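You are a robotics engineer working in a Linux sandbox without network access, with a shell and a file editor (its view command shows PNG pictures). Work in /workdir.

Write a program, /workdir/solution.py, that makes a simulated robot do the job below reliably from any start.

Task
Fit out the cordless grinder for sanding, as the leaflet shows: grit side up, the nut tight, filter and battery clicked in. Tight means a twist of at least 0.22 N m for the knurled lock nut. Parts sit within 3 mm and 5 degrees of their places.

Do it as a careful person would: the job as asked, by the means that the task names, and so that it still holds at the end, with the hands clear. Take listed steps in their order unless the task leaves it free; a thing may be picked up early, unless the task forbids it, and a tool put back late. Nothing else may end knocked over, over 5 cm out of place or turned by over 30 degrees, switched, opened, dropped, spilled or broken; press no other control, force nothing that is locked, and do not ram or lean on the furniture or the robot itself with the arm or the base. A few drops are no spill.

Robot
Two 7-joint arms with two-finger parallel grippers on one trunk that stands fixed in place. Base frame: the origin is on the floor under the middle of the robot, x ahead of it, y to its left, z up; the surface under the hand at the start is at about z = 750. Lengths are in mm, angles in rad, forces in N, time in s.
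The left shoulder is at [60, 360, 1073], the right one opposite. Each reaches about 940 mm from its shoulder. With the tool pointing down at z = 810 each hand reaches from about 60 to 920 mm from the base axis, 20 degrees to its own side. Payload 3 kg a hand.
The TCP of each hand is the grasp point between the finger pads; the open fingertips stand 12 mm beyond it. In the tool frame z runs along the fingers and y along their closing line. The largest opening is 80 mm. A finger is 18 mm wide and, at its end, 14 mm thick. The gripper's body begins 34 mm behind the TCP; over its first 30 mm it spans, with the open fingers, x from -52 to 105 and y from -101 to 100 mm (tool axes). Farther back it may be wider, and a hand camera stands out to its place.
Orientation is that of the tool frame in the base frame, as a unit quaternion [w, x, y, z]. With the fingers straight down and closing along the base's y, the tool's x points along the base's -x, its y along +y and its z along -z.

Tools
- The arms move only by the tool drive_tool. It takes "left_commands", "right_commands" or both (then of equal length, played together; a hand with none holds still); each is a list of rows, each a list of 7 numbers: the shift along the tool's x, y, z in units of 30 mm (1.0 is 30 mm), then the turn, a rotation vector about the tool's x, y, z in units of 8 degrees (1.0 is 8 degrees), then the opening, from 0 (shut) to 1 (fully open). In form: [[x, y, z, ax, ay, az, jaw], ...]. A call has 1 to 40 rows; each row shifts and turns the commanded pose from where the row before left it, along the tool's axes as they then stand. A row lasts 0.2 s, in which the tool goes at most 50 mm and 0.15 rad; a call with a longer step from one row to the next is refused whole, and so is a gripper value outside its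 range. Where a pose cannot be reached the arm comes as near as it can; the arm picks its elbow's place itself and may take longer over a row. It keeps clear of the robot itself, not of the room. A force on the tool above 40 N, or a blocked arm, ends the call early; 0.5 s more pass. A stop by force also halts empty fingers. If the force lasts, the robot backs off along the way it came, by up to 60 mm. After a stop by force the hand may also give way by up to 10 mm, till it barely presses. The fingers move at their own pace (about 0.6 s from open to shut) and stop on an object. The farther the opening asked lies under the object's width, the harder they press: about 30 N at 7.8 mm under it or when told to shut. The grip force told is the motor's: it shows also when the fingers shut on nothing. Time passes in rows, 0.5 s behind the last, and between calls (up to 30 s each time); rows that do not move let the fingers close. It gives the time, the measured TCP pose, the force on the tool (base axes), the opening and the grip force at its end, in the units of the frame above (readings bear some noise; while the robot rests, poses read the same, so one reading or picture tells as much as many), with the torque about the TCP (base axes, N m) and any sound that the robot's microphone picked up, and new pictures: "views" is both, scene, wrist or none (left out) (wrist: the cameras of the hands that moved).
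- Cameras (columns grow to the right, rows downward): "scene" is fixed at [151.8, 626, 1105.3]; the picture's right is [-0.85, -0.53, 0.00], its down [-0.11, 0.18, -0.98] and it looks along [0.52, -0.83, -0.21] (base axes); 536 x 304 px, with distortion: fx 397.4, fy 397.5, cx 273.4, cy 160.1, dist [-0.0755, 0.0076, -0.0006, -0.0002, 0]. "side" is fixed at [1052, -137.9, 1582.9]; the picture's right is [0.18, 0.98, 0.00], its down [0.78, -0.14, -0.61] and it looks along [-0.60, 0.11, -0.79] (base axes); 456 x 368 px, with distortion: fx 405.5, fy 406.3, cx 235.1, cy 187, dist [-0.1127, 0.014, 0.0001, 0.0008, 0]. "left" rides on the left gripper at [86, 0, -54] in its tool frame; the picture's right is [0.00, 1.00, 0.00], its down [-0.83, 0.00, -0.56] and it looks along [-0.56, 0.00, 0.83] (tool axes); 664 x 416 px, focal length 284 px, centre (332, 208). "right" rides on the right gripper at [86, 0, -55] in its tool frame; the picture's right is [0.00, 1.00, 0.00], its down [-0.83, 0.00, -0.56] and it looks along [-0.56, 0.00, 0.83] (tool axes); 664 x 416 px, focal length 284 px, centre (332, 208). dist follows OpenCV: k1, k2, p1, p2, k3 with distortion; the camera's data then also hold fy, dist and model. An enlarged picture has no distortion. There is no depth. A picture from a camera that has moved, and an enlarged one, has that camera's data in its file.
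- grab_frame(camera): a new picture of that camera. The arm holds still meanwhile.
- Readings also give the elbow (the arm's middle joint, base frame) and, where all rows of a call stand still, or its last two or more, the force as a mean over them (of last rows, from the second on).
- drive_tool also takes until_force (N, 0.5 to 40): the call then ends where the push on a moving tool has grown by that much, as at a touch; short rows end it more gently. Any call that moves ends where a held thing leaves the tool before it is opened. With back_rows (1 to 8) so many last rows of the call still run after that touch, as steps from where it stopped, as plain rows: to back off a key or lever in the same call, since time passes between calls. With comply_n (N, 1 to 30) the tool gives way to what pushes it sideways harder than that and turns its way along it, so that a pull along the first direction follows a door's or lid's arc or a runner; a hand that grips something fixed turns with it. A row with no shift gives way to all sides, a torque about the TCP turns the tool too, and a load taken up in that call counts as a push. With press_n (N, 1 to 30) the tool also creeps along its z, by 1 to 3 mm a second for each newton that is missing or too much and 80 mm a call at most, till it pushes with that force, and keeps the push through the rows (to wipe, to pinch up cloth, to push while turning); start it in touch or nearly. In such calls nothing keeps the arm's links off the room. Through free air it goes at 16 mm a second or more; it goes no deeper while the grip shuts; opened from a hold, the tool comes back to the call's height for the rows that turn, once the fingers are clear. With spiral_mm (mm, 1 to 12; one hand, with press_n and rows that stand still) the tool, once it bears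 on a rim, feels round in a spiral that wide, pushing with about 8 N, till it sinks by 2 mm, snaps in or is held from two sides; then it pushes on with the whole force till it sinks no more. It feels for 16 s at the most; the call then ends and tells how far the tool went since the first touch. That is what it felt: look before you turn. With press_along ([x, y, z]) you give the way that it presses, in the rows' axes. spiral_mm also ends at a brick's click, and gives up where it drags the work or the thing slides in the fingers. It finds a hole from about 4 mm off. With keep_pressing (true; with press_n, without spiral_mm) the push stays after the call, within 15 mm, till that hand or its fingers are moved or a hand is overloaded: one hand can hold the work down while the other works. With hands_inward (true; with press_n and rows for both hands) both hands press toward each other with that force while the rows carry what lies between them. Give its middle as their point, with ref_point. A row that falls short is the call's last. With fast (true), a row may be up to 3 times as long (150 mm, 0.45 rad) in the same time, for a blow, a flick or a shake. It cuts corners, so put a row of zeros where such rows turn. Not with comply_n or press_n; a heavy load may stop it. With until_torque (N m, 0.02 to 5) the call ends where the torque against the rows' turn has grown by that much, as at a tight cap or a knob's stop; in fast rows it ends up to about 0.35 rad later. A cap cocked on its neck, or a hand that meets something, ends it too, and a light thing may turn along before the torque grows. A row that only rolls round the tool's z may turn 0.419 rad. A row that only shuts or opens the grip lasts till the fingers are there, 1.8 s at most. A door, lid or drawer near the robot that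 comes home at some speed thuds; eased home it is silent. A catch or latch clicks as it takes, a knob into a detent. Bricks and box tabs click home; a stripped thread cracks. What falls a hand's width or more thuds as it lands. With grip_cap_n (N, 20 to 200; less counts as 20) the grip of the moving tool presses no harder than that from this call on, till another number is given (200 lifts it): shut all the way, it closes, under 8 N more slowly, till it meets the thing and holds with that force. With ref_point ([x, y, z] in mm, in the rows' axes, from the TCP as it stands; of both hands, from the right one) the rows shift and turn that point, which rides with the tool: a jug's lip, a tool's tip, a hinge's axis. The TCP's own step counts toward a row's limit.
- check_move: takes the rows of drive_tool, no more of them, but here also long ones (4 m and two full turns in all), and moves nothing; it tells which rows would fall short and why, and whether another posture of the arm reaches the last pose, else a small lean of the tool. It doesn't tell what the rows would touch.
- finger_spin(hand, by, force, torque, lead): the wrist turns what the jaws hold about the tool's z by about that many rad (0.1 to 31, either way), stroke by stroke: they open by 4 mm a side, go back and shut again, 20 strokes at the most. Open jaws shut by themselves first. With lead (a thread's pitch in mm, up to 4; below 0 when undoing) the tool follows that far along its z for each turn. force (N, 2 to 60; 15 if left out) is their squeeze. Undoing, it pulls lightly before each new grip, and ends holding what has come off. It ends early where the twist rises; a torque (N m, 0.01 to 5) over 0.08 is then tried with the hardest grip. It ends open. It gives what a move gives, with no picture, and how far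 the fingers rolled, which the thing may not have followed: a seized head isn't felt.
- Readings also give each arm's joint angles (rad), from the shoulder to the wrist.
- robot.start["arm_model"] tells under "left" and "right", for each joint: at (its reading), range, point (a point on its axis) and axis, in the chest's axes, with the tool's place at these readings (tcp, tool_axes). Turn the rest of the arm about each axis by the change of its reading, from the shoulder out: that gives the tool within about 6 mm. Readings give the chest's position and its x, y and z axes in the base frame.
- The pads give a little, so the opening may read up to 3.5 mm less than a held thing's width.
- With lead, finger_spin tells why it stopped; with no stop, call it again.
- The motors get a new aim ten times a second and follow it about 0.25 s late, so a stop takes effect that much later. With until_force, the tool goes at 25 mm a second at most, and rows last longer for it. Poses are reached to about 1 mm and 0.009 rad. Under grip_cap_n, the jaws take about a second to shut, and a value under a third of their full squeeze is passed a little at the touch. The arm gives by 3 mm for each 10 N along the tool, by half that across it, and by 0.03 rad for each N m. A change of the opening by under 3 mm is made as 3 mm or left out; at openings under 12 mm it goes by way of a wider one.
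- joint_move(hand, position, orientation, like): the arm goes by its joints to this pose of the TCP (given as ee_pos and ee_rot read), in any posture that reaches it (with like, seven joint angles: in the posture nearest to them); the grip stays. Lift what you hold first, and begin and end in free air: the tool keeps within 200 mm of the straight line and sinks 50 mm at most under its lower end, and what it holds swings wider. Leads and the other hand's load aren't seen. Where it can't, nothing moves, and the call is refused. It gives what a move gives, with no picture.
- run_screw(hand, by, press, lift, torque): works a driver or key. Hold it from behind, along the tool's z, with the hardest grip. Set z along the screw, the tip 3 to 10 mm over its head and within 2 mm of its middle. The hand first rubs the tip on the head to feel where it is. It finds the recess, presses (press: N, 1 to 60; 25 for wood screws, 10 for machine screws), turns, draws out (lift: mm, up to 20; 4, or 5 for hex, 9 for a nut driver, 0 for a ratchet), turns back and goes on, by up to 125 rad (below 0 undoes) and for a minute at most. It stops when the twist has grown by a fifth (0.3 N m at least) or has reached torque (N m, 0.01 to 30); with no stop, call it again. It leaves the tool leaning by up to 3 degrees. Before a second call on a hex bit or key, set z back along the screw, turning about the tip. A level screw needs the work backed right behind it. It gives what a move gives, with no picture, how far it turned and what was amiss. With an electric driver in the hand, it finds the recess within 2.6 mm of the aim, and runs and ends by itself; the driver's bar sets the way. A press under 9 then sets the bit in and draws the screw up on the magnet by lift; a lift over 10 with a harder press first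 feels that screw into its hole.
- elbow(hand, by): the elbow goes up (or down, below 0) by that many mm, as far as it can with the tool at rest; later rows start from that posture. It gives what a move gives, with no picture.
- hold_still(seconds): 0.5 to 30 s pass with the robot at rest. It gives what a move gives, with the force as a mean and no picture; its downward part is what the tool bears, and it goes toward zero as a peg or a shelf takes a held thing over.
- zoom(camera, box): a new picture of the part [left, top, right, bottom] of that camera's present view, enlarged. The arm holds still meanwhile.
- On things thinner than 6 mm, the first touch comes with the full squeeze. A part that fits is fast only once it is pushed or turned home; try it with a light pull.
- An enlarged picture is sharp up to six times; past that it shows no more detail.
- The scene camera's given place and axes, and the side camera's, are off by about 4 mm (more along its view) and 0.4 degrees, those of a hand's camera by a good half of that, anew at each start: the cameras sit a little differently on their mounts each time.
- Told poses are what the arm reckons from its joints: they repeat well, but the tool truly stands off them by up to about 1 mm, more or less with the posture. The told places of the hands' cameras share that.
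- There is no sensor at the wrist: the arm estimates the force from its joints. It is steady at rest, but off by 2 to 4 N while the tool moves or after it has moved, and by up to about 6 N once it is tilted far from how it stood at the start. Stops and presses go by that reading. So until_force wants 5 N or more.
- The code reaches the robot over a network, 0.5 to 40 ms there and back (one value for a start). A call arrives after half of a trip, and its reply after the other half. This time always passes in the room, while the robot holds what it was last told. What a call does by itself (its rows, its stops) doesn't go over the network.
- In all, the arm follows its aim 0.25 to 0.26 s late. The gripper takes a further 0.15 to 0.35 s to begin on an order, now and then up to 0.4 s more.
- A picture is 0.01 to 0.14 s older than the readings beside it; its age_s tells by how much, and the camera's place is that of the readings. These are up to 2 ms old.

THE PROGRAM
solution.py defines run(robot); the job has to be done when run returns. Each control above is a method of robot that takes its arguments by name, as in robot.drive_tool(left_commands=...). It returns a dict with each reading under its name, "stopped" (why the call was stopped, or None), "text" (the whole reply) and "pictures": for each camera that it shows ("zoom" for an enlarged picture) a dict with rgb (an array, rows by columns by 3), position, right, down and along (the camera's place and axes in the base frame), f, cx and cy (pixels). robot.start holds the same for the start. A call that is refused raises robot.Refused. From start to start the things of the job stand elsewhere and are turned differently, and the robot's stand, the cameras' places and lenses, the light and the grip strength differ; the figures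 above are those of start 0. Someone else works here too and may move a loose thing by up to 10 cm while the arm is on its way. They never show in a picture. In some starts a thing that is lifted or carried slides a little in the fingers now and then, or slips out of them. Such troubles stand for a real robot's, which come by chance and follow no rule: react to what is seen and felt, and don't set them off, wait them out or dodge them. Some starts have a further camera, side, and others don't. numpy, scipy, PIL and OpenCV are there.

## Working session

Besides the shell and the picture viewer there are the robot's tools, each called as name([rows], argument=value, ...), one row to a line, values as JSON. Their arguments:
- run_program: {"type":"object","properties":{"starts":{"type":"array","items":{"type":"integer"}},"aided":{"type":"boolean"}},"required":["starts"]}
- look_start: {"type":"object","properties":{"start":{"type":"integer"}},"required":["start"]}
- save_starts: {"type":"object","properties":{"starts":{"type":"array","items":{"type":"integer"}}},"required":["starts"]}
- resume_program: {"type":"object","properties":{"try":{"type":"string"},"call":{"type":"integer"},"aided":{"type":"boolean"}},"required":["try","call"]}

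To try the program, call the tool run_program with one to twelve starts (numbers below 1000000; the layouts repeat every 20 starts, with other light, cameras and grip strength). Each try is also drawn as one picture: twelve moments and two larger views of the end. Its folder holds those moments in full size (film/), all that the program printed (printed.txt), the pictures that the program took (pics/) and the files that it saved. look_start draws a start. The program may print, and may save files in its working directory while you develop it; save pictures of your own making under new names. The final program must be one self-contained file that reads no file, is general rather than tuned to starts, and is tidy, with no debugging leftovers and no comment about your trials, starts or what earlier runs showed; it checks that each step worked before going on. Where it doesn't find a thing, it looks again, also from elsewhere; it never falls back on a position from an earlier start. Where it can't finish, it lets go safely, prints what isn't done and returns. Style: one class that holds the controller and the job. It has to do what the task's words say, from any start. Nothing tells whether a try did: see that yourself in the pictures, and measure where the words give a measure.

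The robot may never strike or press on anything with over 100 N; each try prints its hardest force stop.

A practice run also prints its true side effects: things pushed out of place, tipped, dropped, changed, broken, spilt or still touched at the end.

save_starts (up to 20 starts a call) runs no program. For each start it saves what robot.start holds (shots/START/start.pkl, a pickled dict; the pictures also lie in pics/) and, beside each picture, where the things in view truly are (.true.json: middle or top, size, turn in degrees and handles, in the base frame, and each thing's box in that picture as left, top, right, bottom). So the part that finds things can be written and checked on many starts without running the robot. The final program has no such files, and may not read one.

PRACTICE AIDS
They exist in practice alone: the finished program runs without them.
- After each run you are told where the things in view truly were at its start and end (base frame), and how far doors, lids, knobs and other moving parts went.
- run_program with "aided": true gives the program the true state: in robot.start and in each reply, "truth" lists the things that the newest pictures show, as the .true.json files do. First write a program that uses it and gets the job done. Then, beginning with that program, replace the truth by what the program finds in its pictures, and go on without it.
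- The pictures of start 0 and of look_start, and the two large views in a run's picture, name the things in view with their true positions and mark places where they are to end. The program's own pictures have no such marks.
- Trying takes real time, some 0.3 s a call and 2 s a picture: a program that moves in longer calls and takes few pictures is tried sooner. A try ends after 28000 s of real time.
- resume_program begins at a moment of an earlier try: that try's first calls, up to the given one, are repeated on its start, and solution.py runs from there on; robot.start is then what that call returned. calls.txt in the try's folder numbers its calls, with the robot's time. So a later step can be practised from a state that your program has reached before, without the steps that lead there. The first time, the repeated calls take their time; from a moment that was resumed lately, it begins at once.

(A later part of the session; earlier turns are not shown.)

```bash
cd /workdir && cat src/c_vision.py
```

```text
# ---------------------------------------------------------------- pictures

def make_view(picture, tool, opening, offset=np.eye(4), mount=np.eye(4), white=200.0):
    """A picture with its camera; offset and mount are how far the arm and the camera stand off their told poses."""
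    told = frame(picture["position"], np.column_stack([picture[k] for k in ("right", "down", "along")]))
    camera = offset @ told @ mount
    rgb = np.asarray(picture["rgb"], np.float32)
    tone = cv2.GaussianBlur(np.sqrt(rgb + 10), (0, 0), 0.8)
    hsv = cv2.cvtColor(cv2.GaussianBlur(rgb / np.float32(white), (0, 0), 1.2), cv2.COLOR_RGB2HSV)
    return Record(rgb=rgb, tone=tone, hsv=hsv, camera=camera, eye=camera[:3, 3], f=picture["f"],
                  centre=np.array([picture["cx"], picture["cy"]]) - 0.5, size=np.array(rgb.shape[1::-1]),
                  grain=max(0.05, np.percentile(np.linalg.norm(np.diff(tone, axis=1), axis=2), 40)),
                  tool=tool, opening=opening)


def project(view, points):
    """Pixels of points, and the mm that one pixel spans there."""
    local = (points - view.eye) @ view.camera[:3, :3]
    scale = np.maximum(local[..., 2], 1.0) / view.f
    return local[..., :2] / scale[..., None] + view.centre, scale


def in_sight(view, points, things):
    """Which points lie in the picture with no finger and none of the (shape, pose) things before them."""
    pixels, _ = project(view, points)
    seen = ((pixels > 4) & (pixels < view.size - 5)).all(1)
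    for solids, pose in [(finger_solids(view.opening, 1.0), view.tool)] + [(s.solids, p) for s, p in things]:
        back = inverse(pose)
        seen[seen] = ~hidden(solids, apply(back, view.eye), apply(back, points[seen]))
    return seen


def sample(image, pixels):
    grid = pixels.astype(np.float32).reshape(len(pixels), -1, 2)
    values = cv2.remap(image, grid, None, cv2.INTER_LINEAR, borderMode=cv2.BORDER_REPLICATE)
    return values.reshape(pixels.shape[:-1] + image.shape[2:])


def picture_normals(view, across):
    """Normals in the picture of the edges whose planes of sight have these normals."""
    return unit((across @ view.camera[:3, :3])[..., :2])


def match_edges(view, points, across, reach):
    """For each model edge point, the plane of sight of the picture's edge within reach, and its strength."""
    pixels, scale = project(view, points)
    normal = picture_normals(view, across)
    span = np.maximum(reach / scale, 2.0)
    step = 0.5 if span.max() < 12 else 1.0
    steps = step * np.arange(-int(span.max() / step) - 3, int(span.max() / step) + 4)
    line = pixels[:, None] + steps[:, None] * normal[:, None]
    along = (normal[:, ::-1] * (1, -1))[:, None]
    profile = np.mean([sample(view.tone, line + k * along) for k in (-2.4, -1.2, 0, 1.2, 2.4)], 0)
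    slope = np.linalg.norm(np.gradient(profile, step, axis=1), axis=2) / view.grain
    before, here, after = slope[:, :-2], slope[:, 1:-1], slope[:, 2:]
    off = steps[1:-1] / span[:, None]
    merit = (here >= before) * (here > after) * (np.abs(off) < 1) * here / (here + 6) * np.exp(-off ** 2)
    pick = np.arange(len(points)), merit.argmax(1)
    bend = np.minimum(before[pick] - 2 * here[pick] + after[pick], -1e-6)
    shift = steps[1:-1][pick[1]] + step * np.clip(0.5 * (before[pick] - after[pick]) / bend, -0.5, 0.5)
    place = ((pixels - view.centre) * normal).sum(1) + shift
    planes = unit(np.column_stack([normal, -place / view.f])) @ view.camera[:3, :3].T
    return planes, np.clip((here[pick] - slope.min(1) - 0.8) / 2.5, 0, 1) * (merit[pick] > 0), scale


def visible_edges(thing, pose, view, others):
    eye = apply(inverse(pose), view.eye)
    points, across, rim = map(np.concatenate, zip(outline(thing.edges, eye), barrel_outline(thing.barrels, eye)))
    points, across = apply(pose, points), across @ pose[:3, :3].T
    seen = in_sight(view, points, [(thing, pose)] + others)
    return points[seen], across[seen], rim[seen]


def fit(thing, pose, views, others, slack, reaches=(4, 2.5, 1.5, 1, 0.7), edges=visible_edges, axes=np.eye(3)):
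    """Refine a pose so that the thing's edges lie on those in the views.

    slack is how far the pose is expected to be off: along the three axes and about them.
    Gives the pose, the share of the visible edges that were met, and how many were visible.
    """
    both = np.kron(np.eye(2), axes)
    firmness = both / np.r_[slack[:3], np.radians(slack[3:])] ** 2 @ both.T
    moved = np.zeros(6)
    for reach in reaches:
        found = []
        for view in views:
            points, across, rim = edges(thing, pose, view, others)
            if len(points):
                planes, strength, scale = match_edges(view, points, across, reach)
                found.append((apply(inverse(pose), points), planes, planes @ view.eye,
                              strength, scale, np.where(rim, 1.0, 0.4)))
        if not found:
            return Record(pose=pose, support=0.0, count=0)
        points, planes, levels, strength, scale, worth = map(np.concatenate, zip(*found))
        for _ in range(4):
            middle, placed = apply(pose, thing.middle), apply(pose, points)
            miss = (placed * planes).sum(1) - levels
            weight = strength * worth / (0.2 + 2 * scale ** 2)
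            weight /= (1 + (miss / np.maximum(reach / 2.5, scale)) ** 2) ** 2
            slope = np.hstack([planes, np.cross(placed - middle, planes)])
            step = -np.linalg.solve(slope.T * weight @ slope + firmness, slope.T * weight @ miss + firmness @ moved)
            pose = frame(step[:3]) @ about(middle, turn(step[3:], np.degrees(1))) @ pose
            moved += step
    met = np.sqrt(strength) * np.exp(-(miss / (thing.rough + scale)) ** 2)
    return Record(pose=pose, support=float(met @ worth / worth.sum()), count=len(met))


def edge_distances(view):
    """For each of eight edge directions, how many pixels each pixel lies from such an edge."""
    if not hasattr(view, "distances"):
        dx, dy = (cv2.Sobel(view.tone, -1, *order) / (8 * view.grain) for order in ((1, 0), (0, 1)))
        xx, xy, yy = (cv2.GaussianBlur((a * b).sum(2), (0, 0), 0.6) for a, b in ((dx, dx), (dx, dy), (dy, dy)))
        direction = np.arctan2(2 * xy, xx - yy) / 2
        strength = 20 * np.sqrt(np.hypot(xx - yy, 2 * xy))
        strength = np.maximum(strength - cv2.medianBlur(np.uint8(np.minimum(strength, 255)), 11), 0)
        edges = cv2.Canny((strength * np.cos(direction)).astype(np.int16),
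                          (strength * np.sin(direction)).astype(np.int16), 20, 50, L2gradient=True) > 0
        view.distances = np.array([
            cv2.distanceTransform(np.uint8(~(edges & (np.cos(2 * direction - k * np.pi / 4) > 0.7))), cv2.DIST_L2, 3)
            for k in range(8)])
        view.distances[:, [0, -1]] = view.distances[:, :, [0, -1]] = 99
    return view.distances


def edge_scores(view, edges, shifts, tolerance, most=90):
    """How well the model's edges lie on the picture's for each shift of them, from 0 to 1."""
    points, across, rim = (column[::len(column) // most + 1] for column in edges)
    if not len(points):
        return np.zeros(len(shifts))
    normal = picture_normals(view, across)
    kind = np.round(np.arctan2(normal[:, 1], normal[:, 0]) * 8 / np.pi).astype(int) % 8
    pixels, scale = project(view, points + shifts[:, None])
    column, row = np.moveaxis(np.clip(pixels + 0.5, 0, view.size - 1).astype(int), -1, 0)
    miss = np.minimum(edge_distances(view)[kind, row, column], 99) * scale
    worth = np.where(rim, 1.0, 0.5)
    return np.exp(-(miss / (tolerance + 0.5 * scale)) ** 2) @ worth / worth.sum()


def grid(reach, step, height=0):
    """Shifts on a square grid, on several levels if a height is given."""
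    side, levels = np.arange(-reach, reach + 0.01, step), np.arange(-height, height + 0.01, step)
    return np.stack(np.meshgrid(side, side, levels), -1).reshape(-1, 3)


def finger_edges(_thing, pose, view, _others):
    ends = FINGER_EDGES + view.opening / 2 * Y
    ends = apply(pose, np.vstack([ends, ends * (1, -1, 1)]))
    points = np.vstack([np.linspace(a, b, 16) for a, b in ends])
    across = unit(np.cross(np.repeat(ends[:, 1] - ends[:, 0], 16, axis=0), view.eye - points))
    return points, across, np.ones(len(points), bool)


def find_mount(view):
    """How far a hand's camera stands off its told pose, from where it sees the open fingers."""
    shifts = grid(8, 0.8, 8) @ view.tool[:3, :3].T
    scores = edge_scores(view, finger_edges(None, view.tool, view, None), shifts, 0.6)
    found = fit(Record(middle=np.zeros(3), rough=0.5), frame(shifts[scores.argmax()]) @ view.tool, [view], None,
                (3, 3, 3, 0.2, 0.2, 0.2), (1.2, 0.8, 0.6), finger_edges)
    return inverse(view.camera) @ view.tool @ inverse(found.pose) @ view.camera, found.support


def white_of(view):
    """The colour that the pale bench has in this view."""
    pixels = view.rgb[::3, ::3].reshape(-1, 3)
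    low, high = np.percentile(pixels.min(1), (88, 98))
    return np.median(pixels[(pixels.min(1) >= low) & (pixels.min(1) <= high)], axis=0)


def colour_share(colour, points, views, others):
    """The share of the points in sight that show the colour, or None if none is in sight."""
    hits = []
    for view in views:
        column, row = project(view, points[in_sight(view, points, others)])[0].round().astype(int).T
        hits += list(colour(view.hsv[row, column]))
    return float(np.mean(hits)) if hits else None


def contrast(thing, pose, view, others):
    """How much the thing's colour differs from that around it."""
    points, across, rim = visible_edges(thing, pose, view, others)
    inside = apply(pose, thing.skin)
    inside, around = inside[in_sight(view, inside, others)], (points + 4 * across)[rim]
    if not (len(inside) and len(around)):
        return 0.0
    inside, around = (sample(view.tone, project(view, group)[0]) for group in (inside, around))
    return np.median(np.linalg.norm(around - np.median(inside, axis=0), axis=1))


def share_in_sight(thing, pose, view, others):
    return in_sight(view, apply(pose, thing.skin), others).mean()


def rate(thing, found, views, others):
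    """Add to a fit its merit: edges met, in the right colours.  The disc's colour tells which face shows."""
    found.merit = found.support * min(1.0, found.count / 30)
    slant = angle(views[0].eye - found.pose[:3, 3], found.pose[:3, 2])
    if hasattr(thing, "colour") and not (thing.by_rim and 80 < slant < 100):
        skin = apply(found.pose, thing.skin)
        share = colour_share(thing.colour, skin, views, others) or 0
        if thing is DISC and share and (colour_share(GRIT, skin, views, others) > share / 2) != (slant < 90):
            found.pose = found.pose @ about(thing.middle, turn(X, 180))
        found.merit *= min(1.0, 0.3 + 1.4 * share)
        found.merit *= min(1.0, 0.5 + 0.8 * contrast(thing, found.pose, views[0], others))
    if hasattr(thing, "button"):
        facing = [v for v in views if angle(v.eye - found.pose[:3, 3], found.pose[:3, 1]) < 72]
        share = colour_share(ORANGE, apply(found.pose, thing.button), facing, others)
        found.merit *= 1.0 if share is None else 0.75 + 0.3 * share
    return found


def best_pose(thing, guesses, views, others, slack, tolerance, tries=6, axes=np.eye(3)):
    """Score (pose, shifts) guesses coarsely, refine the most promising ones and give the best."""
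    stride = len(thing.edges) // 250 * 2 + 1
    sparse = Record(edges=thing.edges[::stride], barrels=thing.barrels[::stride], solids=thing.solids)
    ranked = []
    for pose, shifts in guesses:
        scores = sum(edge_scores(view, visible_edges(sparse, pose, view, []), shifts, tolerance) for view in views)
        for _ in range(3):
            peak = shifts[scores.argmax()]
            ranked.append((scores.max(), frame(peak) @ pose))
            scores[np.abs(shifts - peak).max(1) < 1.5 * tolerance] = 0
    ranked.sort(key=lambda entry: -entry[0])
    reaches = np.geomspace(1.6 * tolerance, 0.7, 6)
    fits = [fit(thing, pose, views, others, slack, reaches, axes=axes) for _, pose in ranked[:tries]]
    return best(rate(thing, found, views, others) for found in fits)


def best(fits):
    return max(fits, key=lambda found: found.merit)


def polish(thing, found, views, others, slack, axes=np.eye(3)):
    """Try for a clearly better fit from poses that are turned a little either way."""
    for degrees, axis in itertools.product((-16, 16, -8, 8, -8, 8), axes.T[:3 if thing.period else 2]):
        turned = about(apply(found.pose, thing.middle), turn(axis, degrees)) @ found.pose
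        other = fit(thing, turned, views, others, slack, (5, 4, 3, 2, 1.5, 1, 0.7), axes=axes)
        if rate(thing, other, views, others).merit > found.merit + 0.03:
            found = other
    return found


def settle_yaw(found, views, others):
    """The best of the guard's fits from poses turned about its axis, which only its few end edges tell apart."""
    return best(rate(GUARD, fit(GUARD, found.pose @ turn(Z, yaw), views, others, (1, 1, 1, 1, 1, 3), (1.5, 1, 0.7, 0.5)),
                     views, others) for yaw in np.arange(-10, 11, 2.5))


def find_kit(views):
    """The kit's pose, searched about the largest purple patch."""
    patches = []
    for view in views:
        mask = cv2.morphologyEx(np.uint8(PURPLE(view.hsv)), cv2.MORPH_OPEN, np.ones((3, 3)))
        _, _, stats, middles = cv2.connectedComponentsWithStats(cv2.dilate(mask, np.ones((7, 7))))
        for area, pixel in zip(stats[1:, 4], middles[1:]):
            ray = view.camera[:3, :3] @ np.r_[(pixel - view.centre) / view.f, 1]
            patches.append((area, view.eye + ray * (BENCH_Z + 18 + PURPLE_MIDDLE[2] - view.eye[2]) / ray[2]))
    if not patches:
        return Record(merit=0.0)
    place = max(patches, key=lambda patch: patch[0])[1]
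    guesses = [(frame(place) @ turn(Z, yaw) @ frame(-PURPLE_MIDDLE), grid(48, 4, 4)) for yaw in range(0, 360, 4)]
    return best_pose(KIT, guesses, views, [], (10, 10, 10, 0.05, 0.05, 5), 4, tries=3)


def relief(kit, things):
    """A function that tells how high the bench and the things on it are at points of the kit's frame."""
    def cell(points):
        x, y = (np.clip(points[..., i] / 3 + 200.5, 0, 449).astype(int) for i in (0, 1))
        return x, y

    heights = np.full((450, 450), -18, np.float32)
    for thing, pose in things:
        if not hasattr(thing, "fine_skin"):
            thing.fine_skin = np.vstack([surface_samples(solid, 3) for solid in thing.solids])
        points = apply(inverse(kit) @ pose, thing.fine_skin)
        np.maximum.at(heights, cell(points), np.float32(points[:, 2]))
    heights = cv2.morphologyEx(heights, cv2.MORPH_CLOSE, np.ones((3, 3)))
    return lambda points: heights[cell(points)]


def resting_guesses(thing, kit, ground, spot, reach, step):
    """The ways in which a part can lie near a spot of the kit's frame: leaning where that lowers it."""
    skin = thing.skin[::len(thing.skin) // (900 if thing.by_rim else 300) * 2 + 1]
    around = ground(spot + grid(reach + np.ptp(skin, axis=0).max() / 2, 3))
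    leans = [np.eye(4)] + [turn(turn(Z, way)[:3, 0], lean) for lean in thing.leans if np.ptp(around) > 4
                           for way in range(0, 360, 15 if thing.by_rim else 45 if thing.period else 30)]
    flat = grid(reach, step)
    for rest, yaw in itertools.product(thing.rests, range(0, thing.period or 1, 15)):
        poses = frame(spot * (1, 1, 0)) @ leans @ turn(Z, yaw) @ rest @ frame(-thing.middle)
        heights = np.array([(ground(points + flat[:, None]) - points[:, 2]).max(1)
                            for points in (apply(pose, skin) for pose in poses)])
        lowest = heights <= np.minimum(heights.min(0) + (0 if thing.period else np.ptp(skin) / 20), heights[0] - 2)
        lowest[0] = True
        for pose, height, keep in zip(poses, heights, lowest):
            if keep.any():
                yield kit @ frame(height[keep].mean() * Z) @ pose, (
                    flat[keep] + (height[keep] - height[keep].mean())[:, None] * Z) @ kit[:3, :3].T


def likely_spots(thing, kit, ground, view, others, most, near=None):
    """Spots of the kit's frame where the view shows the part's colour on nothing that is known."""
    cell, size = 4, np.ptp(thing.skin, axis=0)
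    cells = np.stack(np.meshgrid(np.arange(-290, 230, cell), np.arange(-270, 550, cell), 0.0), -1)[:, :, 0]
    cells[..., 2] = ground(cells) + size.min() / 2 + 1
    points = apply(kit, cells.reshape(-1, 3))
    shown = in_sight(view, points, others)
    column, row = project(view, points[shown])[0].round().astype(int).T
    near_edges = (edge_distances(view)[:, row, column] < 0.6 * size.max()).mean(0)
    plan = np.uint8(15 * sample(view.tone, project(view, apply(kit, cells))[0]))
    behind = cv2.medianBlur(plan, int(1.3 * size.max() / cell) * 2 + 1)
    chance = np.minimum(np.linalg.norm(np.float32(plan) - behind, axis=2) / 20, 1).ravel() ** 2 * shown
    chance[shown] *= thing.colour(view.hsv[row, column]) * near_edges ** 2
    chance = cv2.GaussianBlur(chance.reshape(cells.shape[:2]), (0, 0), size.max() / 4.5 / cell)
    chance /= 1 + (np.maximum(distance(BOARD, cells * (1, 1, 0)), 0) / 160) ** 2
    if near is not None:
        chance /= np.sqrt(1 + ((cells - near)[..., :2] ** 2).sum(2) / 100 ** 2)
    spots = []
    while len(spots) < most and chance.max() > 0.05:
        spots.append(cells.reshape(-1, 3)[chance.argmax()])
        chance[np.abs(cells - spots[-1])[..., :2].max(-1) < 34] = 0
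    return spots


def find_resting(thing, kit, grounds, spot, views, others, reach, tries):
    """The best pose of a part that lies within reach of a spot."""
    step = 2 if np.ptp(thing.skin) < 50 else 4
    around = spot + grid(reach + np.ptp(thing.skin) / 2, 3)
    grounds = {ground(around).tobytes(): ground for ground in grounds}.values()
    guesses = (guess for ground in grounds for guess in resting_guesses(thing, kit, ground, spot, reach, step))
    found = best_pose(thing, guesses, views, others, (5, 5, 1.5, 1, 1, 10), 0.75 * step, tries)
    if room(apply(found.pose, thing.skin), others) < -4 or share_in_sight(thing, found.pose, views[0], others) < 0.6:
        found.merit *= 0.5
    return found
```

```bash
cd /workdir && cat src/d_plan.py
```

```text
# ---------------------------------------------------------------- room and reach

SIDES = {"left": 1, "right": -1}
OTHER = {"left": "right", "right": "left"}
REST_JOINTS = [0.0, -0.6, 0.0, 2.4, 0.0, 1.3, 0.0]
# The bench, and the room that the hand leaves to other people's things beside the board.
BENCH = Record(solids=[box((-500, 450), (-300, 1200), (-60, -18)), box((-130, 300), (532, 1200), (-18, 86)),
                       box((-110, 300), (660, 1200), (-18, 270))])
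# Where to look for loose parts, where on the board one may be set down, and where a flat one juts over its edge.
LOOKOUTS = [(20, 370, 0), (-20, -90, 0), (-60, 120, 0)]
SPARE_PLACES = [(-92, y, 0) for y in range(40, 350, 60)] + [
    (-30, 325, 0), (30, 325, 0), (90, 280, 0), (60, 260, 0), (-60, -160, 0), (0, -160, 0)]
EDGE_PLACES = [(-108, y, 0) for y in range(-140, 350, 40)] + [(x, -183, 0) for x in range(-70, 120, 30)]
SURE, LIKELY = 0.82, 0.6   # merits of a fit: enough to find a part, enough to confirm a known one
STAND_OFF = 45             # how far behind a grip the hand stops to look
SPARE = 14                 # how much wider than a part the fingers open about it
NEIGHBOURLY = 190          # how near a loose part may be in the way of a grip on another
ATTEMPTS = 8
PITCH, TIGHT = 1.5, 0.3    # the spindle's thread, and the torque for the nut in N m
FREE_RUN = 2040            # how far the nut surely turns before it meets the disc
ROLL_RANGE = (-3.3, 1.7)   # where the wrist's last joint may stand, in rad
FEELERS = [(0, 0, 0)] + [apply(turn(Z, 137.5 * k), 0.55 * np.sqrt(k) * X) for k in range(1, 12)]


def room(points, things, limit=25.0):
    """The least distance from the points to the (shape, pose) things, up to a limit."""
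    for thing, pose in things:
        local = apply(inverse(pose), points)
        low, high = local.min(0), local.max(0)
        for solid in thing.solids:
            reach = solid.half + max(limit, 0)
            if (low < solid.centre + reach).all() and (high > solid.centre - reach).all():
                near = local[local[:, 2] < solid.centre[2] + reach[2]]
                limit = min(limit, distance(solid, near).min())
    return limit


def drag_ends(start, radius, goals, things):
    """Where a round part can be slid to in a straight line, so that it has less far to go to a goal; best first."""
    def squeeze(begin, ends):
        line = np.linspace(begin, ends, 40)
        free = [distance(solid, apply(inverse(pose), line))
                for thing, pose in things for solid in thing.solids if solid is not BOARD]
        return np.maximum(radius - np.min(free, axis=(0, 1)), 0)

    def remaining(point):
        return (np.linalg.norm(goals - point, axis=1) + 10 * squeeze(point, goals)).min()

    ends = np.vstack([goals, [start + way * turn(Z, a)[:3, 0] for a in ALL_ROUND for way in (25, 50, 80, 120)]])
    ends = ends[(squeeze(start, ends) <= squeeze(start, start) + 1)
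                & (np.abs(ends - BOARD.centre) < BOARD.half - 20)[:, :2].all(1)]
    gains = remaining(start) - np.array([remaining(end) + np.linalg.norm(end - start) / 2 for end in ends])
    return [ends[i] for i in np.argsort(-gains) if gains[i] > 8]


def arm_posture(hand, tool):
    """Roughly where the wrist's joints and the elbow stand for a tool pose, and the wrist's angles."""
    shoulder = np.array([60, 360 * SIDES[hand], 1073])
    along, wrist = tool[:3, 2], apply(tool, (0, 0, -207))
    joint = wrist
    for _ in range(3):
        span, line = np.linalg.norm(joint - shoulder), unit(joint - shoulder)
        ahead = np.clip((span ** 2 + 327 ** 2 - 393 ** 2) / (2 * span), -326, 326)
        elbow = shoulder + ahead * line + np.sqrt(327 ** 2 - ahead ** 2) * unit(Z - line[2] * line)
        back = unit(np.cross(along, np.cross(elbow - wrist, along)))
        joint = wrist + 88 * back
    roll = SIDES[hand] * np.degrees(np.arctan2(back @ tool[:3, 1], back @ tool[:3, 0]))
    return Record(span=np.linalg.norm(joint - shoulder), roll=(roll + 225) % 360 - 225,
                  bend=np.degrees(np.arctan2((elbow - joint) @ back, (joint - elbow) @ along)),
                  links=np.array([wrist, wrist - 35 * along, joint, joint + 65 * np.cross(along, back),
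                                  0.7 * joint + 0.3 * elbow, 0.35 * joint + 0.65 * elbow, elbow]))


def strain(hand, tool):
    """How awkward a tool pose is for an arm; infinite where it is out of reach."""
    arm = arm_posture(hand, tool)
    if not (250 < arm.span < 712 and -195 < arm.roll < 105 and -15 < arm.bend < 165):
        return np.inf
    return (max(0, arm.span - 660) / 10 + max(0, 25 - arm.bend) / 5
            + max(0, abs(arm.roll + 45) - 120) / 10 + abs(arm.roll) / 200)


def seats_of(part):
    """The poses in which a part sits rightly on the grinder, as targets that cost nothing."""
    return [(part.seat @ turn(Z, yaw), 0) for yaw in range(0, 360, part.period or 15)]


def even_roll(hand, poses):
    """A way through the poses on which the wrist rolls evenly from its first angle to its last."""
    way = [poses[0]] + subdivide(poses, 120, 30)
    rolls = np.array([arm_posture(hand, pose).roll for pose in way])
    excess = rolls - np.linspace(rolls[0], rolls[-1], len(way))
    return [pose @ turn(Z, SIDES[hand] * degrees) for pose, degrees in zip(way, excess)]


def fingers_down(tool):
    return about(tool[:3, 3], swing(tool[:3, 2], -Z)) @ tool


def routes(hand, start, goal):
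    """Groups of ways between two poses; a way has up to three legs: up, across and down.

    On later ones the fingers point down in between, which keeps the wrist off its stops.  The last are drawn by lot.
    """
    def route(between, rises):
        way = even_roll(hand, [frame(rise * Z) @ pose for pose, rise in zip([start, *between, goal], rises)])
        return [way[:1], way[1:], [goal]]

    half, dice = blend(start, goal, 0.5), np.random.default_rng(0)
    yield [[[goal]]]
    for back, between in itertools.product((0, 80), (
            [half], [fingers_down(half)], [fingers_down(start), fingers_down(goal)])):
        heights = np.array([start, *between, goal])[:, 2, 3]
        yield (route(frame(-back * X) @ between, heights.max() + extra - heights) for extra in (0, 25, 50, 80, 120, 180))
    for size in np.repeat([100, 150, 200, 250], 4):
        yield (route([frame(dice.uniform(-0.7, 0.7, 3) * (size, size, 0)) @ blend(half, fingers_down(half), share)],
                     dice.uniform(0, size, 3)) for share in np.linspace(0, 1, 15))


def aim(target, way, lean, yaw):
    """The tool pose whose camera looks at a point from this far, leaning from straight down toward yaw."""
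    upright = turn(Z, yaw) @ turn(Y, 34 - lean) @ DOWN
    return frame(target - apply(upright @ CAMERA, way * Z)) @ upright
```

```bash
cd /workdir && sed -n 1,440p src/e_job.py
```

```text
class GrinderJob:
    """Drives the robot through the job.  A step that fails raises RuntimeError with the reason."""

    def __init__(self, robot):
        self.robot = robot
        self.reading = dict(robot.start)
        self.hand = "right"
        self.jaw = {hand: 80.0 for hand in SIDES}
        self.cameras = {hand: {} for hand in SIDES}
        self.lenses = {camera: (np.array(picture["rgb"].shape[1::-1]), picture["f"])
                       for camera, picture in robot.start["pictures"].items()}
        self.kit = None
        self.watch = None  # the kit's pose as the other hand's camera sees it, while that looks on
        self.places = {}   # name of a part: its pose in the kit's frame
        self.held = None   # part, hand, and the part's pose in that hand's tool frame
        self.fitted = []   # names of the parts that are on the grinder
        self.fast = []     # names of those that have clicked in or are tight
        self.sounds = ""   # what has been heard

    # ------------------------------------------------------------ moving

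    def call(self, control, **arguments):
        try:
            reply = getattr(self.robot, control)(**arguments)
        except self.robot.Refused as refusal:
            raise RuntimeError(f"{control} was refused: {refusal}") from refusal
        self.reading.update(reply)
        self.sounds += str(reply.get("heard", ""))
        if self.held and ("left the tool" in str(reply.get("stopped"))
                          or self.reading[self.held.hand + "_opening"] < self.held.width / 3):
            part, self.held = self.held.part, None
            raise RuntimeError(f"the {part.name} slipped out of the fingers")
        return reply

    def tool_of(self, hand):
        w, x, y, z = self.reading[hand + "_ee_rot"]
        return frame(self.reading[hand + "_ee_pos"], Rotation.from_quat([x, y, z, w]).as_matrix())

    @property
    def tool(self):
        return self.tool_of(self.hand)

    @property
    def opening(self):
        return self.reading[self.hand + "_opening"]

    @property
    def other(self):
        return OTHER[self.hand]

    @property
    def loaded(self):
        return self.held is not None and self.held.hand == self.hand

    def rows(self, poses):
        """The commands that take the hand from each pose to the next."""
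        steps = [inverse(a) @ b for a, b in zip(poses, poses[1:])]
        return {self.hand + "_commands":
                [np.r_[step[:3, 3] / 30, rotvec(step) / 8, self.jaw[self.hand] / 80].tolist() for step in steps]}

    def drive(self, *poses, step=40, turn_step=7.5, **options):
        """Go in straight lines through the poses."""
        path = [self.tool] + subdivide([self.tool, *poses], step, turn_step)
        for first in range(0, len(path) - 1, 40):
            reply = self.call("drive_tool", **self.rows(path[first:first + 41]), **options)
            if reply["stopped"]:
                break
        return reply

    def go(self, *poses, **options):
        """Go through the poses and make sure that the hand got to the last."""
        for way in (poses, poses[-1:]):
            stopped = self.drive(*way, **options)["stopped"]
            short, sweep = gap(self.tool, poses[-1])
            if not stopped and short < 3 and sweep < 2:
                return
            if stopped or short > 15:
                break
        raise RuntimeError(stopped or f"the {self.hand} hand fell short by {short:.0f} mm and {sweep:.0f} degrees")

    def nudge(self, shift, **options):
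        """Shift the hand slowly along the kit's axes."""
        return self.drive(frame(self.kit[:3, :3] @ shift) @ self.tool, step=0.6, **options)

    def grip(self, opening, **options):
        self.jaw[self.hand] = min(opening, 80)
        return self.drive(self.tool, self.tool, self.tool, **options)

    def things(self, but=None):
        """All that is known to stand about, as (shape, pose)."""
        fixed = [(KIT, self.kit), (LEAFLET, self.kit @ LEAFLET_POSE), (HAND, self.tool_of(self.other))]
        parts = [(part, self.kit @ self.places[part.name]) for part in PARTS if part.name in self.places]
        if self.held:
            parts.append((self.held.part, self.tool_of(self.held.hand) @ self.held.pose))
        return [(thing, pose) for thing, pose in fixed + parts if thing is not but]

    def obstacles(self, but=None):
        return self.things(self.held.part if self.loaded else but) + [(BENCH, self.kit)]

    def body_room(self, hand, tool, but=None):
        """Free room about a hand's body and forearm."""
        things = [(thing, pose) for thing, pose in self.obstacles(but) if thing is not HAND or hand == self.hand]
        return min(room(apply(tool, HAND_SKIN), things), room(arm_posture(hand, tool).links, things, 85) - 60)

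    def finger_room(self, tool, opening, but=None):
        return room(apply(tool, finger_skin(opening)), self.obstacles(but))

    def room_at(self, tool):
        """Free room about the whole hand and what it holds."""
        free = min(self.body_room(self.hand, tool), self.finger_room(tool, max(self.opening, self.jaw[self.hand])))
        if self.loaded:
            free = min(free, room(apply(tool @ self.held.pose, self.held.part.skin), self.obstacles()))
        return free

    def in_reach(self, poses):
        path = [self.tool] + subdivide([self.tool, *poses], 1000, 60)
        return "fall short" not in self.call("check_move", **self.rows(path))["text"]

    def travel(self, goal):
        """Go to a pose by a way on which nothing is touched, with a wide berth if there is room for it."""
        ends = [(pose, self.room_at(pose) - 1) for pose in (self.tool, goal)]

        def is_free(route):
            way = subdivide(sum(route, [self.tool]), 15, 8)
            needs = [min(berth, *(free + gap(pose, end)[0] / 10 for end, free in ends)) for pose in way]
            return (all(strain(self.hand, pose) < np.inf for pose in way[2:-2])
                    and all(self.room_at(pose) >= need for pose, need in zip(way, needs)))

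        for berth in 15, 4:
            for group in routes(self.hand, self.tool, goal):
                route = next(filter(is_free, group), None)
                if route and self.in_reach(sum(route, [])):
                    for leg in route:
                        if max(gap(self.tool, leg[-1])) > 1:
                            self.go(*leg, step=25 if self.loaded else 40)
                    return
        raise RuntimeError(f"no free way for the {self.hand} hand")

    def park(self, hand):
        """Take a hand out of the way, with its arm in an easy posture."""
        self.hand = hand
        rest = frame((400, 470 * SIDES[hand] - 80, 1150)) @ DOWN
        if gap(self.tool, rest)[0] > 20:
            self.travel(rest)
        if abs(self.reading[hand + "_joint angles"][2]) > 0.6:
            self.call("joint_move", hand=hand, position=rest[:3, 3].tolist(), orientation=[0, 0, 1, 0],
                      like=REST_JOINTS)

    def use(self, hand):
        """Make a hand the working one, with the other one parked."""
        self.park(OTHER[hand])
        self.hand = hand

    # ------------------------------------------------------------ looking

    def picture(self, around=None, hand=None, offset=np.eye(4)):
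        """A view from a hand, the working one if none is named, enlarged around the points if any are given."""
        hand = hand or self.hand
        if around is None:
            picture = self.call("grab_frame", camera=hand)["pictures"][hand]
        else:
            size, f = self.lenses[hand]
            local = apply(inverse(self.tool_of(hand) @ CAMERA), around)
            pixels = np.clip(f * local[:, :2] / np.maximum(local[:, 2:], 20) + size / 2, 0, size)
            half = size / 2 * np.clip(((np.ptp(pixels, axis=0) + 40) / size).max(), 0.2, 1)
            middle = np.clip((pixels.min(0) + pixels.max(0)) / 2, half, size - half)
            corners = np.r_[middle - half, middle + half].round().astype(int).tolist()
            picture = self.call("zoom", camera=hand, box=corners)["pictures"]["zoom"]
        return make_view(picture, self.tool_of(hand), self.reading[hand + "_opening"], offset, **self.cameras[hand])

    def set_up(self):
        """Calibrate both hand cameras and find the grinder."""
        for x, y in ((540, 190), (470, 260), (580, 140)):
            views = []
            for self.hand, side in SIDES.items():
                self.go(frame((x, side * y, 1110)) @ turn(Y, 10) @ DOWN)
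                view = self.picture()
                mount, support = find_mount(view)
                if support > 0.6 and not self.cameras[self.hand]:
                    self.cameras[self.hand] = {"mount": mount, "white": white_of(view)}
                views.append(self.picture())
            found = find_kit(views)
            if found.merit > 0.5 and all(self.cameras.values()):
                self.kit = found.pose
                self.places = {PAD.name: frame(PAD_POST), DISC.name: frame(DISC_POST)}
                return
        raise RuntimeError("the grinder was not found")

    def sight_kit(self, *views):
        """Take a whole view and measure the kit's pose anew in it and in the given ones."""
        views, others = [self.picture(), *views], self.things(but=KIT)
        level = about(apply(self.tool, 30 * Z), swing(self.kit[:3, 2], Z)) @ self.kit
        found = fit(KIT, level, views, others, (2, 2, 1.5, 0.2, 0.2, 0.4))
        if found.support < 0.7 and found.count > 200:
            guesses = [(level @ turn(Z, yaw), grid(20, 2)) for yaw in range(-4, 5)]
            pushed = best_pose(KIT, guesses, views, others, (4, 4, 1.5, 0.2, 0.2, 1), 2.5, tries=3)
            if max(found.support, pushed.support) < 0.55:
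                pushed = find_kit(views[:1])
            found = pushed if pushed.merit > max(found.support + 0.08, 0.55) else found
        if found.count > 150 and found.support < 0.38:
            raise RuntimeError("the grinder is no longer where it was")
        if found.count > 60 and found.support > 0.5:
            self.kit = found.pose
        return views[0]

    def sight_spindle(self, view, slack=(1.5, 1.5, 0.2)):
        """Shift the kit's pose to where a view shows the spindle: the grinder has play in its cradle."""
        found = fit(SPINDLE, self.kit, [view], self.things(but=KIT), (*slack, 0.01, 0.01, 0.01), (2, 1.2, 0.8, 0.5))
        if found.support > 0.5 and found.count > 20:
            self.kit = found.pose

    def look_at(self, spot, way=330, hands=tuple(SIDES)):
        """Bring a camera over a spot of the kit's frame and give its view."""
        options = []
        for hand, lean, yaw in itertools.product(hands, (15, 25, 35, 45), (0, 30, 60)):
            pose = aim(apply(self.kit, spot), way, lean, -SIDES[hand] * yaw)
            cost = strain(hand, pose) + lean / 5 + yaw / 20 + (hand != self.hand) - self.body_room(hand, pose)
            options.append(Record(hand=hand, pose=pose, merit=-cost))
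        choice = best(options)
        if not self.held:
            self.use(choice.hand)
        self.travel(choice.pose)
        if self.opening < 75:
            self.grip(80)
        return self.sight_kit()

    def sight(self, part, pose, slack=(4, 4, 1, 2, 2, 6)):
        """Measure a part that should be near a pose of the kit's frame, in an enlarged picture."""
        views, others = [self.picture(apply(self.kit @ pose, part.skin))], self.things(but=part)
        found = best_pose(part, [(self.kit @ pose, grid(4, 1))], views, others, slack, 1.5, tries=2)
        return found if found.merit > SURE else polish(part, found, views, others, (5, 5, 3, 10, 10, 10))

    def search(self, part, view, near):
        """Search a view for a part, confirm it in an enlarged picture and note its place.

        A part that was lost near some point may also lie on other parts.
        """
        others, spots = self.things(but=part), 3 if part.period or part.by_rim else 10
        parts = [(thing, pose) for thing, pose in others if hasattr(thing, "seat") and near is not None]
        grounds = [relief(self.kit, [(KIT, self.kit), *more]) for more in (parts, [])]
        likely = likely_spots(part, self.kit, grounds[0], view, others, 3 * spots, near)
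        for first in range(0, len(likely), spots):
            rough = [find_resting(part, self.kit, grounds, spot, [view], others, 40 if part.by_rim else 24, 40 // spots)
                     for spot in likely[first:first + spots]]
            for guess in sorted(rough, key=lambda found: -found.merit)[:3]:
                if guess.merit > 0.5:
                    close = [self.picture(apply(guess.pose, part.skin))]
                    spot = apply(inverse(self.kit) @ guess.pose, part.middle)
                    found = find_resting(part, self.kit, grounds, spot, close, others, 16, 12)
                    found = polish(part, found, close, others, (5, 5, 3, 10, 10, 10))
                    edge_on = not part.period and 70 < angle(view.eye - found.pose[:3, 3], found.pose[:3, 2]) < 110
                    if found.merit > SURE and not edge_on:
                        self.places[part.name] = inverse(self.kit) @ found.pose
                        return

    def take_stock(self, view, lost):
        """Check the loose parts that a view should show, and search it for those that are lost."""
        for part in PARTS:
            pose = self.places.get(part.name)
            if (pose is not None and part.name not in self.fitted
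                    and share_in_sight(part, self.kit @ pose, view, self.things(but=part)) > 0.8):
                found = self.sight(part, pose)
                self.places[part.name] = inverse(self.kit) @ found.pose
                if found.merit < LIKELY:
                    lost[part.name] = self.places.pop(part.name)[:3, 3]
        for part in sorted(PARTS, key=lambda part: -len(part.skin)):
            if part.name in lost and part.name not in self.places:
                self.search(part, view, lost[part.name])

    def survey(self, wanted, near=None):
        """Look about, from one place after another, till the wanted parts and any that have gone are found."""
        spots, lost = np.array(LOOKOUTS, float), {part.name: near for part in wanted}
        if near is not None:
            close = near * (1, 1, 0) + np.array([(0, 0, 0), (-40, 90, 0), (-40, -90, 0)])
            spots = np.vstack([close, spots[np.linalg.norm(spots - near, axis=1).argsort()]])
        for spot in np.vstack([spots, spots + (70, 45, 0), spots - (70, 45, 0)]):
            self.take_stock(self.look_at(np.minimum(spot, (60, 420, 0))), lost)
            if all(name in self.places for name in lost):
                break
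        missing = [part.name for part in wanted if part.name not in self.places]
        if missing:
            raise RuntimeError("not found: " + ", ".join(missing))

    def sight_held(self):
        """Measure how the held part sits in the fingers, and give the view of the hand that holds it."""
        part, axes = self.held.part, self.tool[:3, :3]
        pose, others = self.tool @ self.held.pose, self.things(but=part)
        views = [self.picture(apply(pose, part.skin))]
        found = rate(part, fit(part, pose, views, others, (2, 1, 2, 2, 5, 2), (2.5, 1.5, 1, 0.7, 0.5), axes=axes),
                     views, others)
        for doubt, reach, step, sweep in (SURE, 12, 1.5, 30), (0.55 if part.by_rim else 0.75, 39, 3, 90):
            if found.merit < doubt:
                views = views if reach < 20 else [self.picture()]
                slips = [turn(X, a / 2) if part.by_rim else turn(Y, a) for a in range(-sweep, sweep + 1, 5)]
                shifts = grid(reach, step) @ axes[:, [0, 2, 1]].T
                guesses = [(self.tool @ slip @ self.held.pose, shifts) for slip in slips]
                slipped = best_pose(part, guesses, views, others, (3, 1, 3, 3, 6, 3), step, axes=axes)
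                found = slipped if slipped.merit > found.merit + 0.04 else found
            if part is GUARD:
                found = settle_yaw(found, views, others)
        if self.watch is not None:
            above = [self.picture(apply(found.pose, part.skin), self.other, self.kit @ inverse(self.watch))]
            found = best_pose(part, [(found.pose, grid(9, 1.5))], above, [], (5, 5, 0.03, 0.05, 0.05, 1), 1.5, 1)
        if found.merit < (0.4 if part.by_rim else LIKELY):
            raise RuntimeError(f"the {part.name} is not to be seen in the fingers")
        self.held.pose = inverse(self.tool) @ found.pose
        return views[0]

    # ------------------------------------------------------------ taking and setting down

    def awkwardness(self, hand, tool, grip, part, but=None):
        """The cost of a hand's coming to a grip; infinite where it would touch something."""
        cost = strain(hand, tool) if part.by_rim or tool[2, 2] < -0.42 else np.inf
        for pose in (tool, tool @ frame(-STAND_OFF / 2 * Z), tool @ frame(-STAND_OFF * Z)):
            if cost < np.inf:
                free = 2 * self.finger_room(frame(6 * Z) @ pose, grip.width + SPARE, part)
                free = free if free < 4 else min(free, self.body_room(hand, pose, but))
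                cost += np.inf if free < 4 else max(0, 12 - free) / 2
        return cost if cost == np.inf or self.finger_room(tool, grip.width + SPARE, part) > -1 else np.inf

    def choose_grip(self, part, choices, targets):
        """The easiest hand and grip to take a part to one of the (pose, cost) targets, or None."""
        pose = self.places[part.name]
        picks = [(grip.cost + strain(hand, self.kit @ pose @ grip.pose), hand, grip)
                 for hand in SIDES for grip in choices]
        targets = sorted(((target, cost + gap(pose, target)[1] / 120) for target, cost in targets), key=lambda t: t[1])
        plan, least = None, np.inf
        for bound, hand, grip in sorted(picks, key=lambda pick: pick[0]):
            if not targets or bound + targets[0][1] >= least:
                break
            if room(apply(grip.pose, finger_skin(grip.width + 6)), [(part, np.eye(4))]) < 0:
                continue
            taking = grip.cost + self.awkwardness(hand, self.kit @ pose @ grip.pose, grip, part) + (hand != self.hand)
            for target, cost in targets:
                if taking + cost >= least - 0.5:
                    break
                cost += taking + self.awkwardness(hand, self.kit @ target @ grip.pose, grip, part, but=part)
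                if cost < least:
                    plan, least = Record(hand=hand, grip=grip, target=target), cost
        return plan

    def plan_fitting(self, part):
        return self.choose_grip(part, [grip for grip in part.grips if grip.fits], seats_of(part))

    def is_handy(self, part, pose):
        """Whether a wrist can turn a part from this pose to its seat in one grip."""
        return any(strain(hand, self.kit @ seat @ grip.pose) < 3 for hand in SIDES for grip in part.grips
                   if grip.fits and strain(hand, self.kit @ pose @ grip.pose) < 3 for seat, _ in seats_of(part))

    def spare_places(self, part, pose, shunned=None):
        """Free resting poses on the board, away from a shunned point, each with the cost of getting there and on.

        A part that cannot be stood up is best laid down with its top toward the robot.
        """
        spots = [spot for spot in np.array(SPARE_PLACES)
                 if room(apply(self.kit, [spot + 45 * Z]), self.things(but=part), 45) > 44
                 and (shunned is None or np.linalg.norm(spot - shunned) > NEIGHBOURLY + 40)]
        for spot, rest, yaw in itertools.product(spots, [turn(Y, 45)] if part.by_rim else part.rests, range(0, 360, 30)):
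            place = turn(Z, yaw) @ rest @ frame(-part.middle)
            place = frame(spot - apply(place, part.skin)[:, 2].min() * Z) @ place
            if place[2, 2] > -0.1 and max(gap(pose, place)) > 20:
                onward = 40 + 10 * place[0, 2] if place[2, 2] < 0.99 else 0 if self.is_handy(part, place) else 20
                yield place, gap(pose, place)[0] / 100 + onward

    def approach(self, part, plan):
        """Bring the open hand before a planned grip, measure the part from there and give its pose."""
        self.use(plan.hand)
        self.jaw[self.hand] = 80
        for _ in range(3):
            before = self.kit @ self.places[part.name]
            self.travel(before @ plan.grip.pose @ frame(-STAND_OFF * Z))
            self.sight_kit()
            found = self.sight(part, self.places[part.name])
            if found.merit < LIKELY:
                raise RuntimeError(f"the {part.name} is no longer where it was")
            self.places[part.name] = inverse(self.kit) @ found.pose
            if max(gap(before, found.pose)) < 4:
                break
        return found.pose

    def straddle(self, part, tool, opening):
        """Push the fingers forward round a part."""
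        self.grip(opening)
        self.drive(tool @ frame(-25 * Z), tool, step=5, until_force=9)
        if gap(self.tool, tool)[0] > 2.5:
            raise RuntimeError(f"the fingers met something on their way to the {part.name}")

    def take(self, part, plan):
        """Grip a part as planned and lift it."""
        self.straddle(part, self.approach(part, plan) @ plan.grip.pose, plan.grip.width + SPARE)
        self.grip(0)
        if not max(0.7, plan.grip.width - 6) < self.opening < plan.grip.width + 6:
            raise RuntimeError(f"the fingers did not get hold of the {part.name}")
        pose = inverse(self.tool) @ self.kit @ self.places.pop(part.name)
        self.held = Record(part=part, hand=self.hand, pose=pose, width=self.opening)
        self.go(frame(25 * Z) @ self.tool, step=5, until_force=15)
        self.sight_held()

    def carrying(self, pose, height=0):
        """The tool pose that holds the part this high over a pose of the kit's frame."""
        return self.kit @ frame(height * Z) @ pose @ inverse(self.held.pose)

    def held_place(self):
        return inverse(self.kit) @ self.tool @ self.held.pose

    def back_off(self):
        """Open the fingers and draw them back."""
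        self.grip(self.opening + SPARE)
        self.go(self.tool @ frame(-STAND_OFF * Z), step=12)

    def release(self):
        self.places[self.held.part.name], self.held = self.held_place(), None
        self.back_off()

    def line_up(self, pose, height):
        """Hold the part just over a pose of the kit's frame, as measured in one view of both."""
        for _ in range(3):
            if self.body_room(self.hand, self.carrying(pose)) < 0:
                raise RuntimeError(f"the {self.held.part.name} has shifted too far in the fingers")
            self.go(self.carrying(pose, height), step=5, turn_step=3, until_force=15)
            self.sight_kit(self.sight_held())
            if max(gap(self.tool, self.carrying(pose, height))) < 1:
                return

    def set_down(self, target):
        self.travel(self.carrying(target, 40))
        self.sight_held()
        self.line_up(target, 8)
        self.drive(self.carrying(target, -1), step=2, until_force=7)
        self.release()

    def plan_move(self, part, shunned=None):
        """A plan to put a part down where there is room about it, upright if possible, or None."""
        places = self.spare_places(part, self.places[part.name], shunned)
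        return None if part.by_rim else self.choose_grip(part, part.grips, places)

    def move_aside(self, part, shunned=None):
        plan = self.plan_move(part, shunned)
        if plan:
            self.take(part, plan)
```

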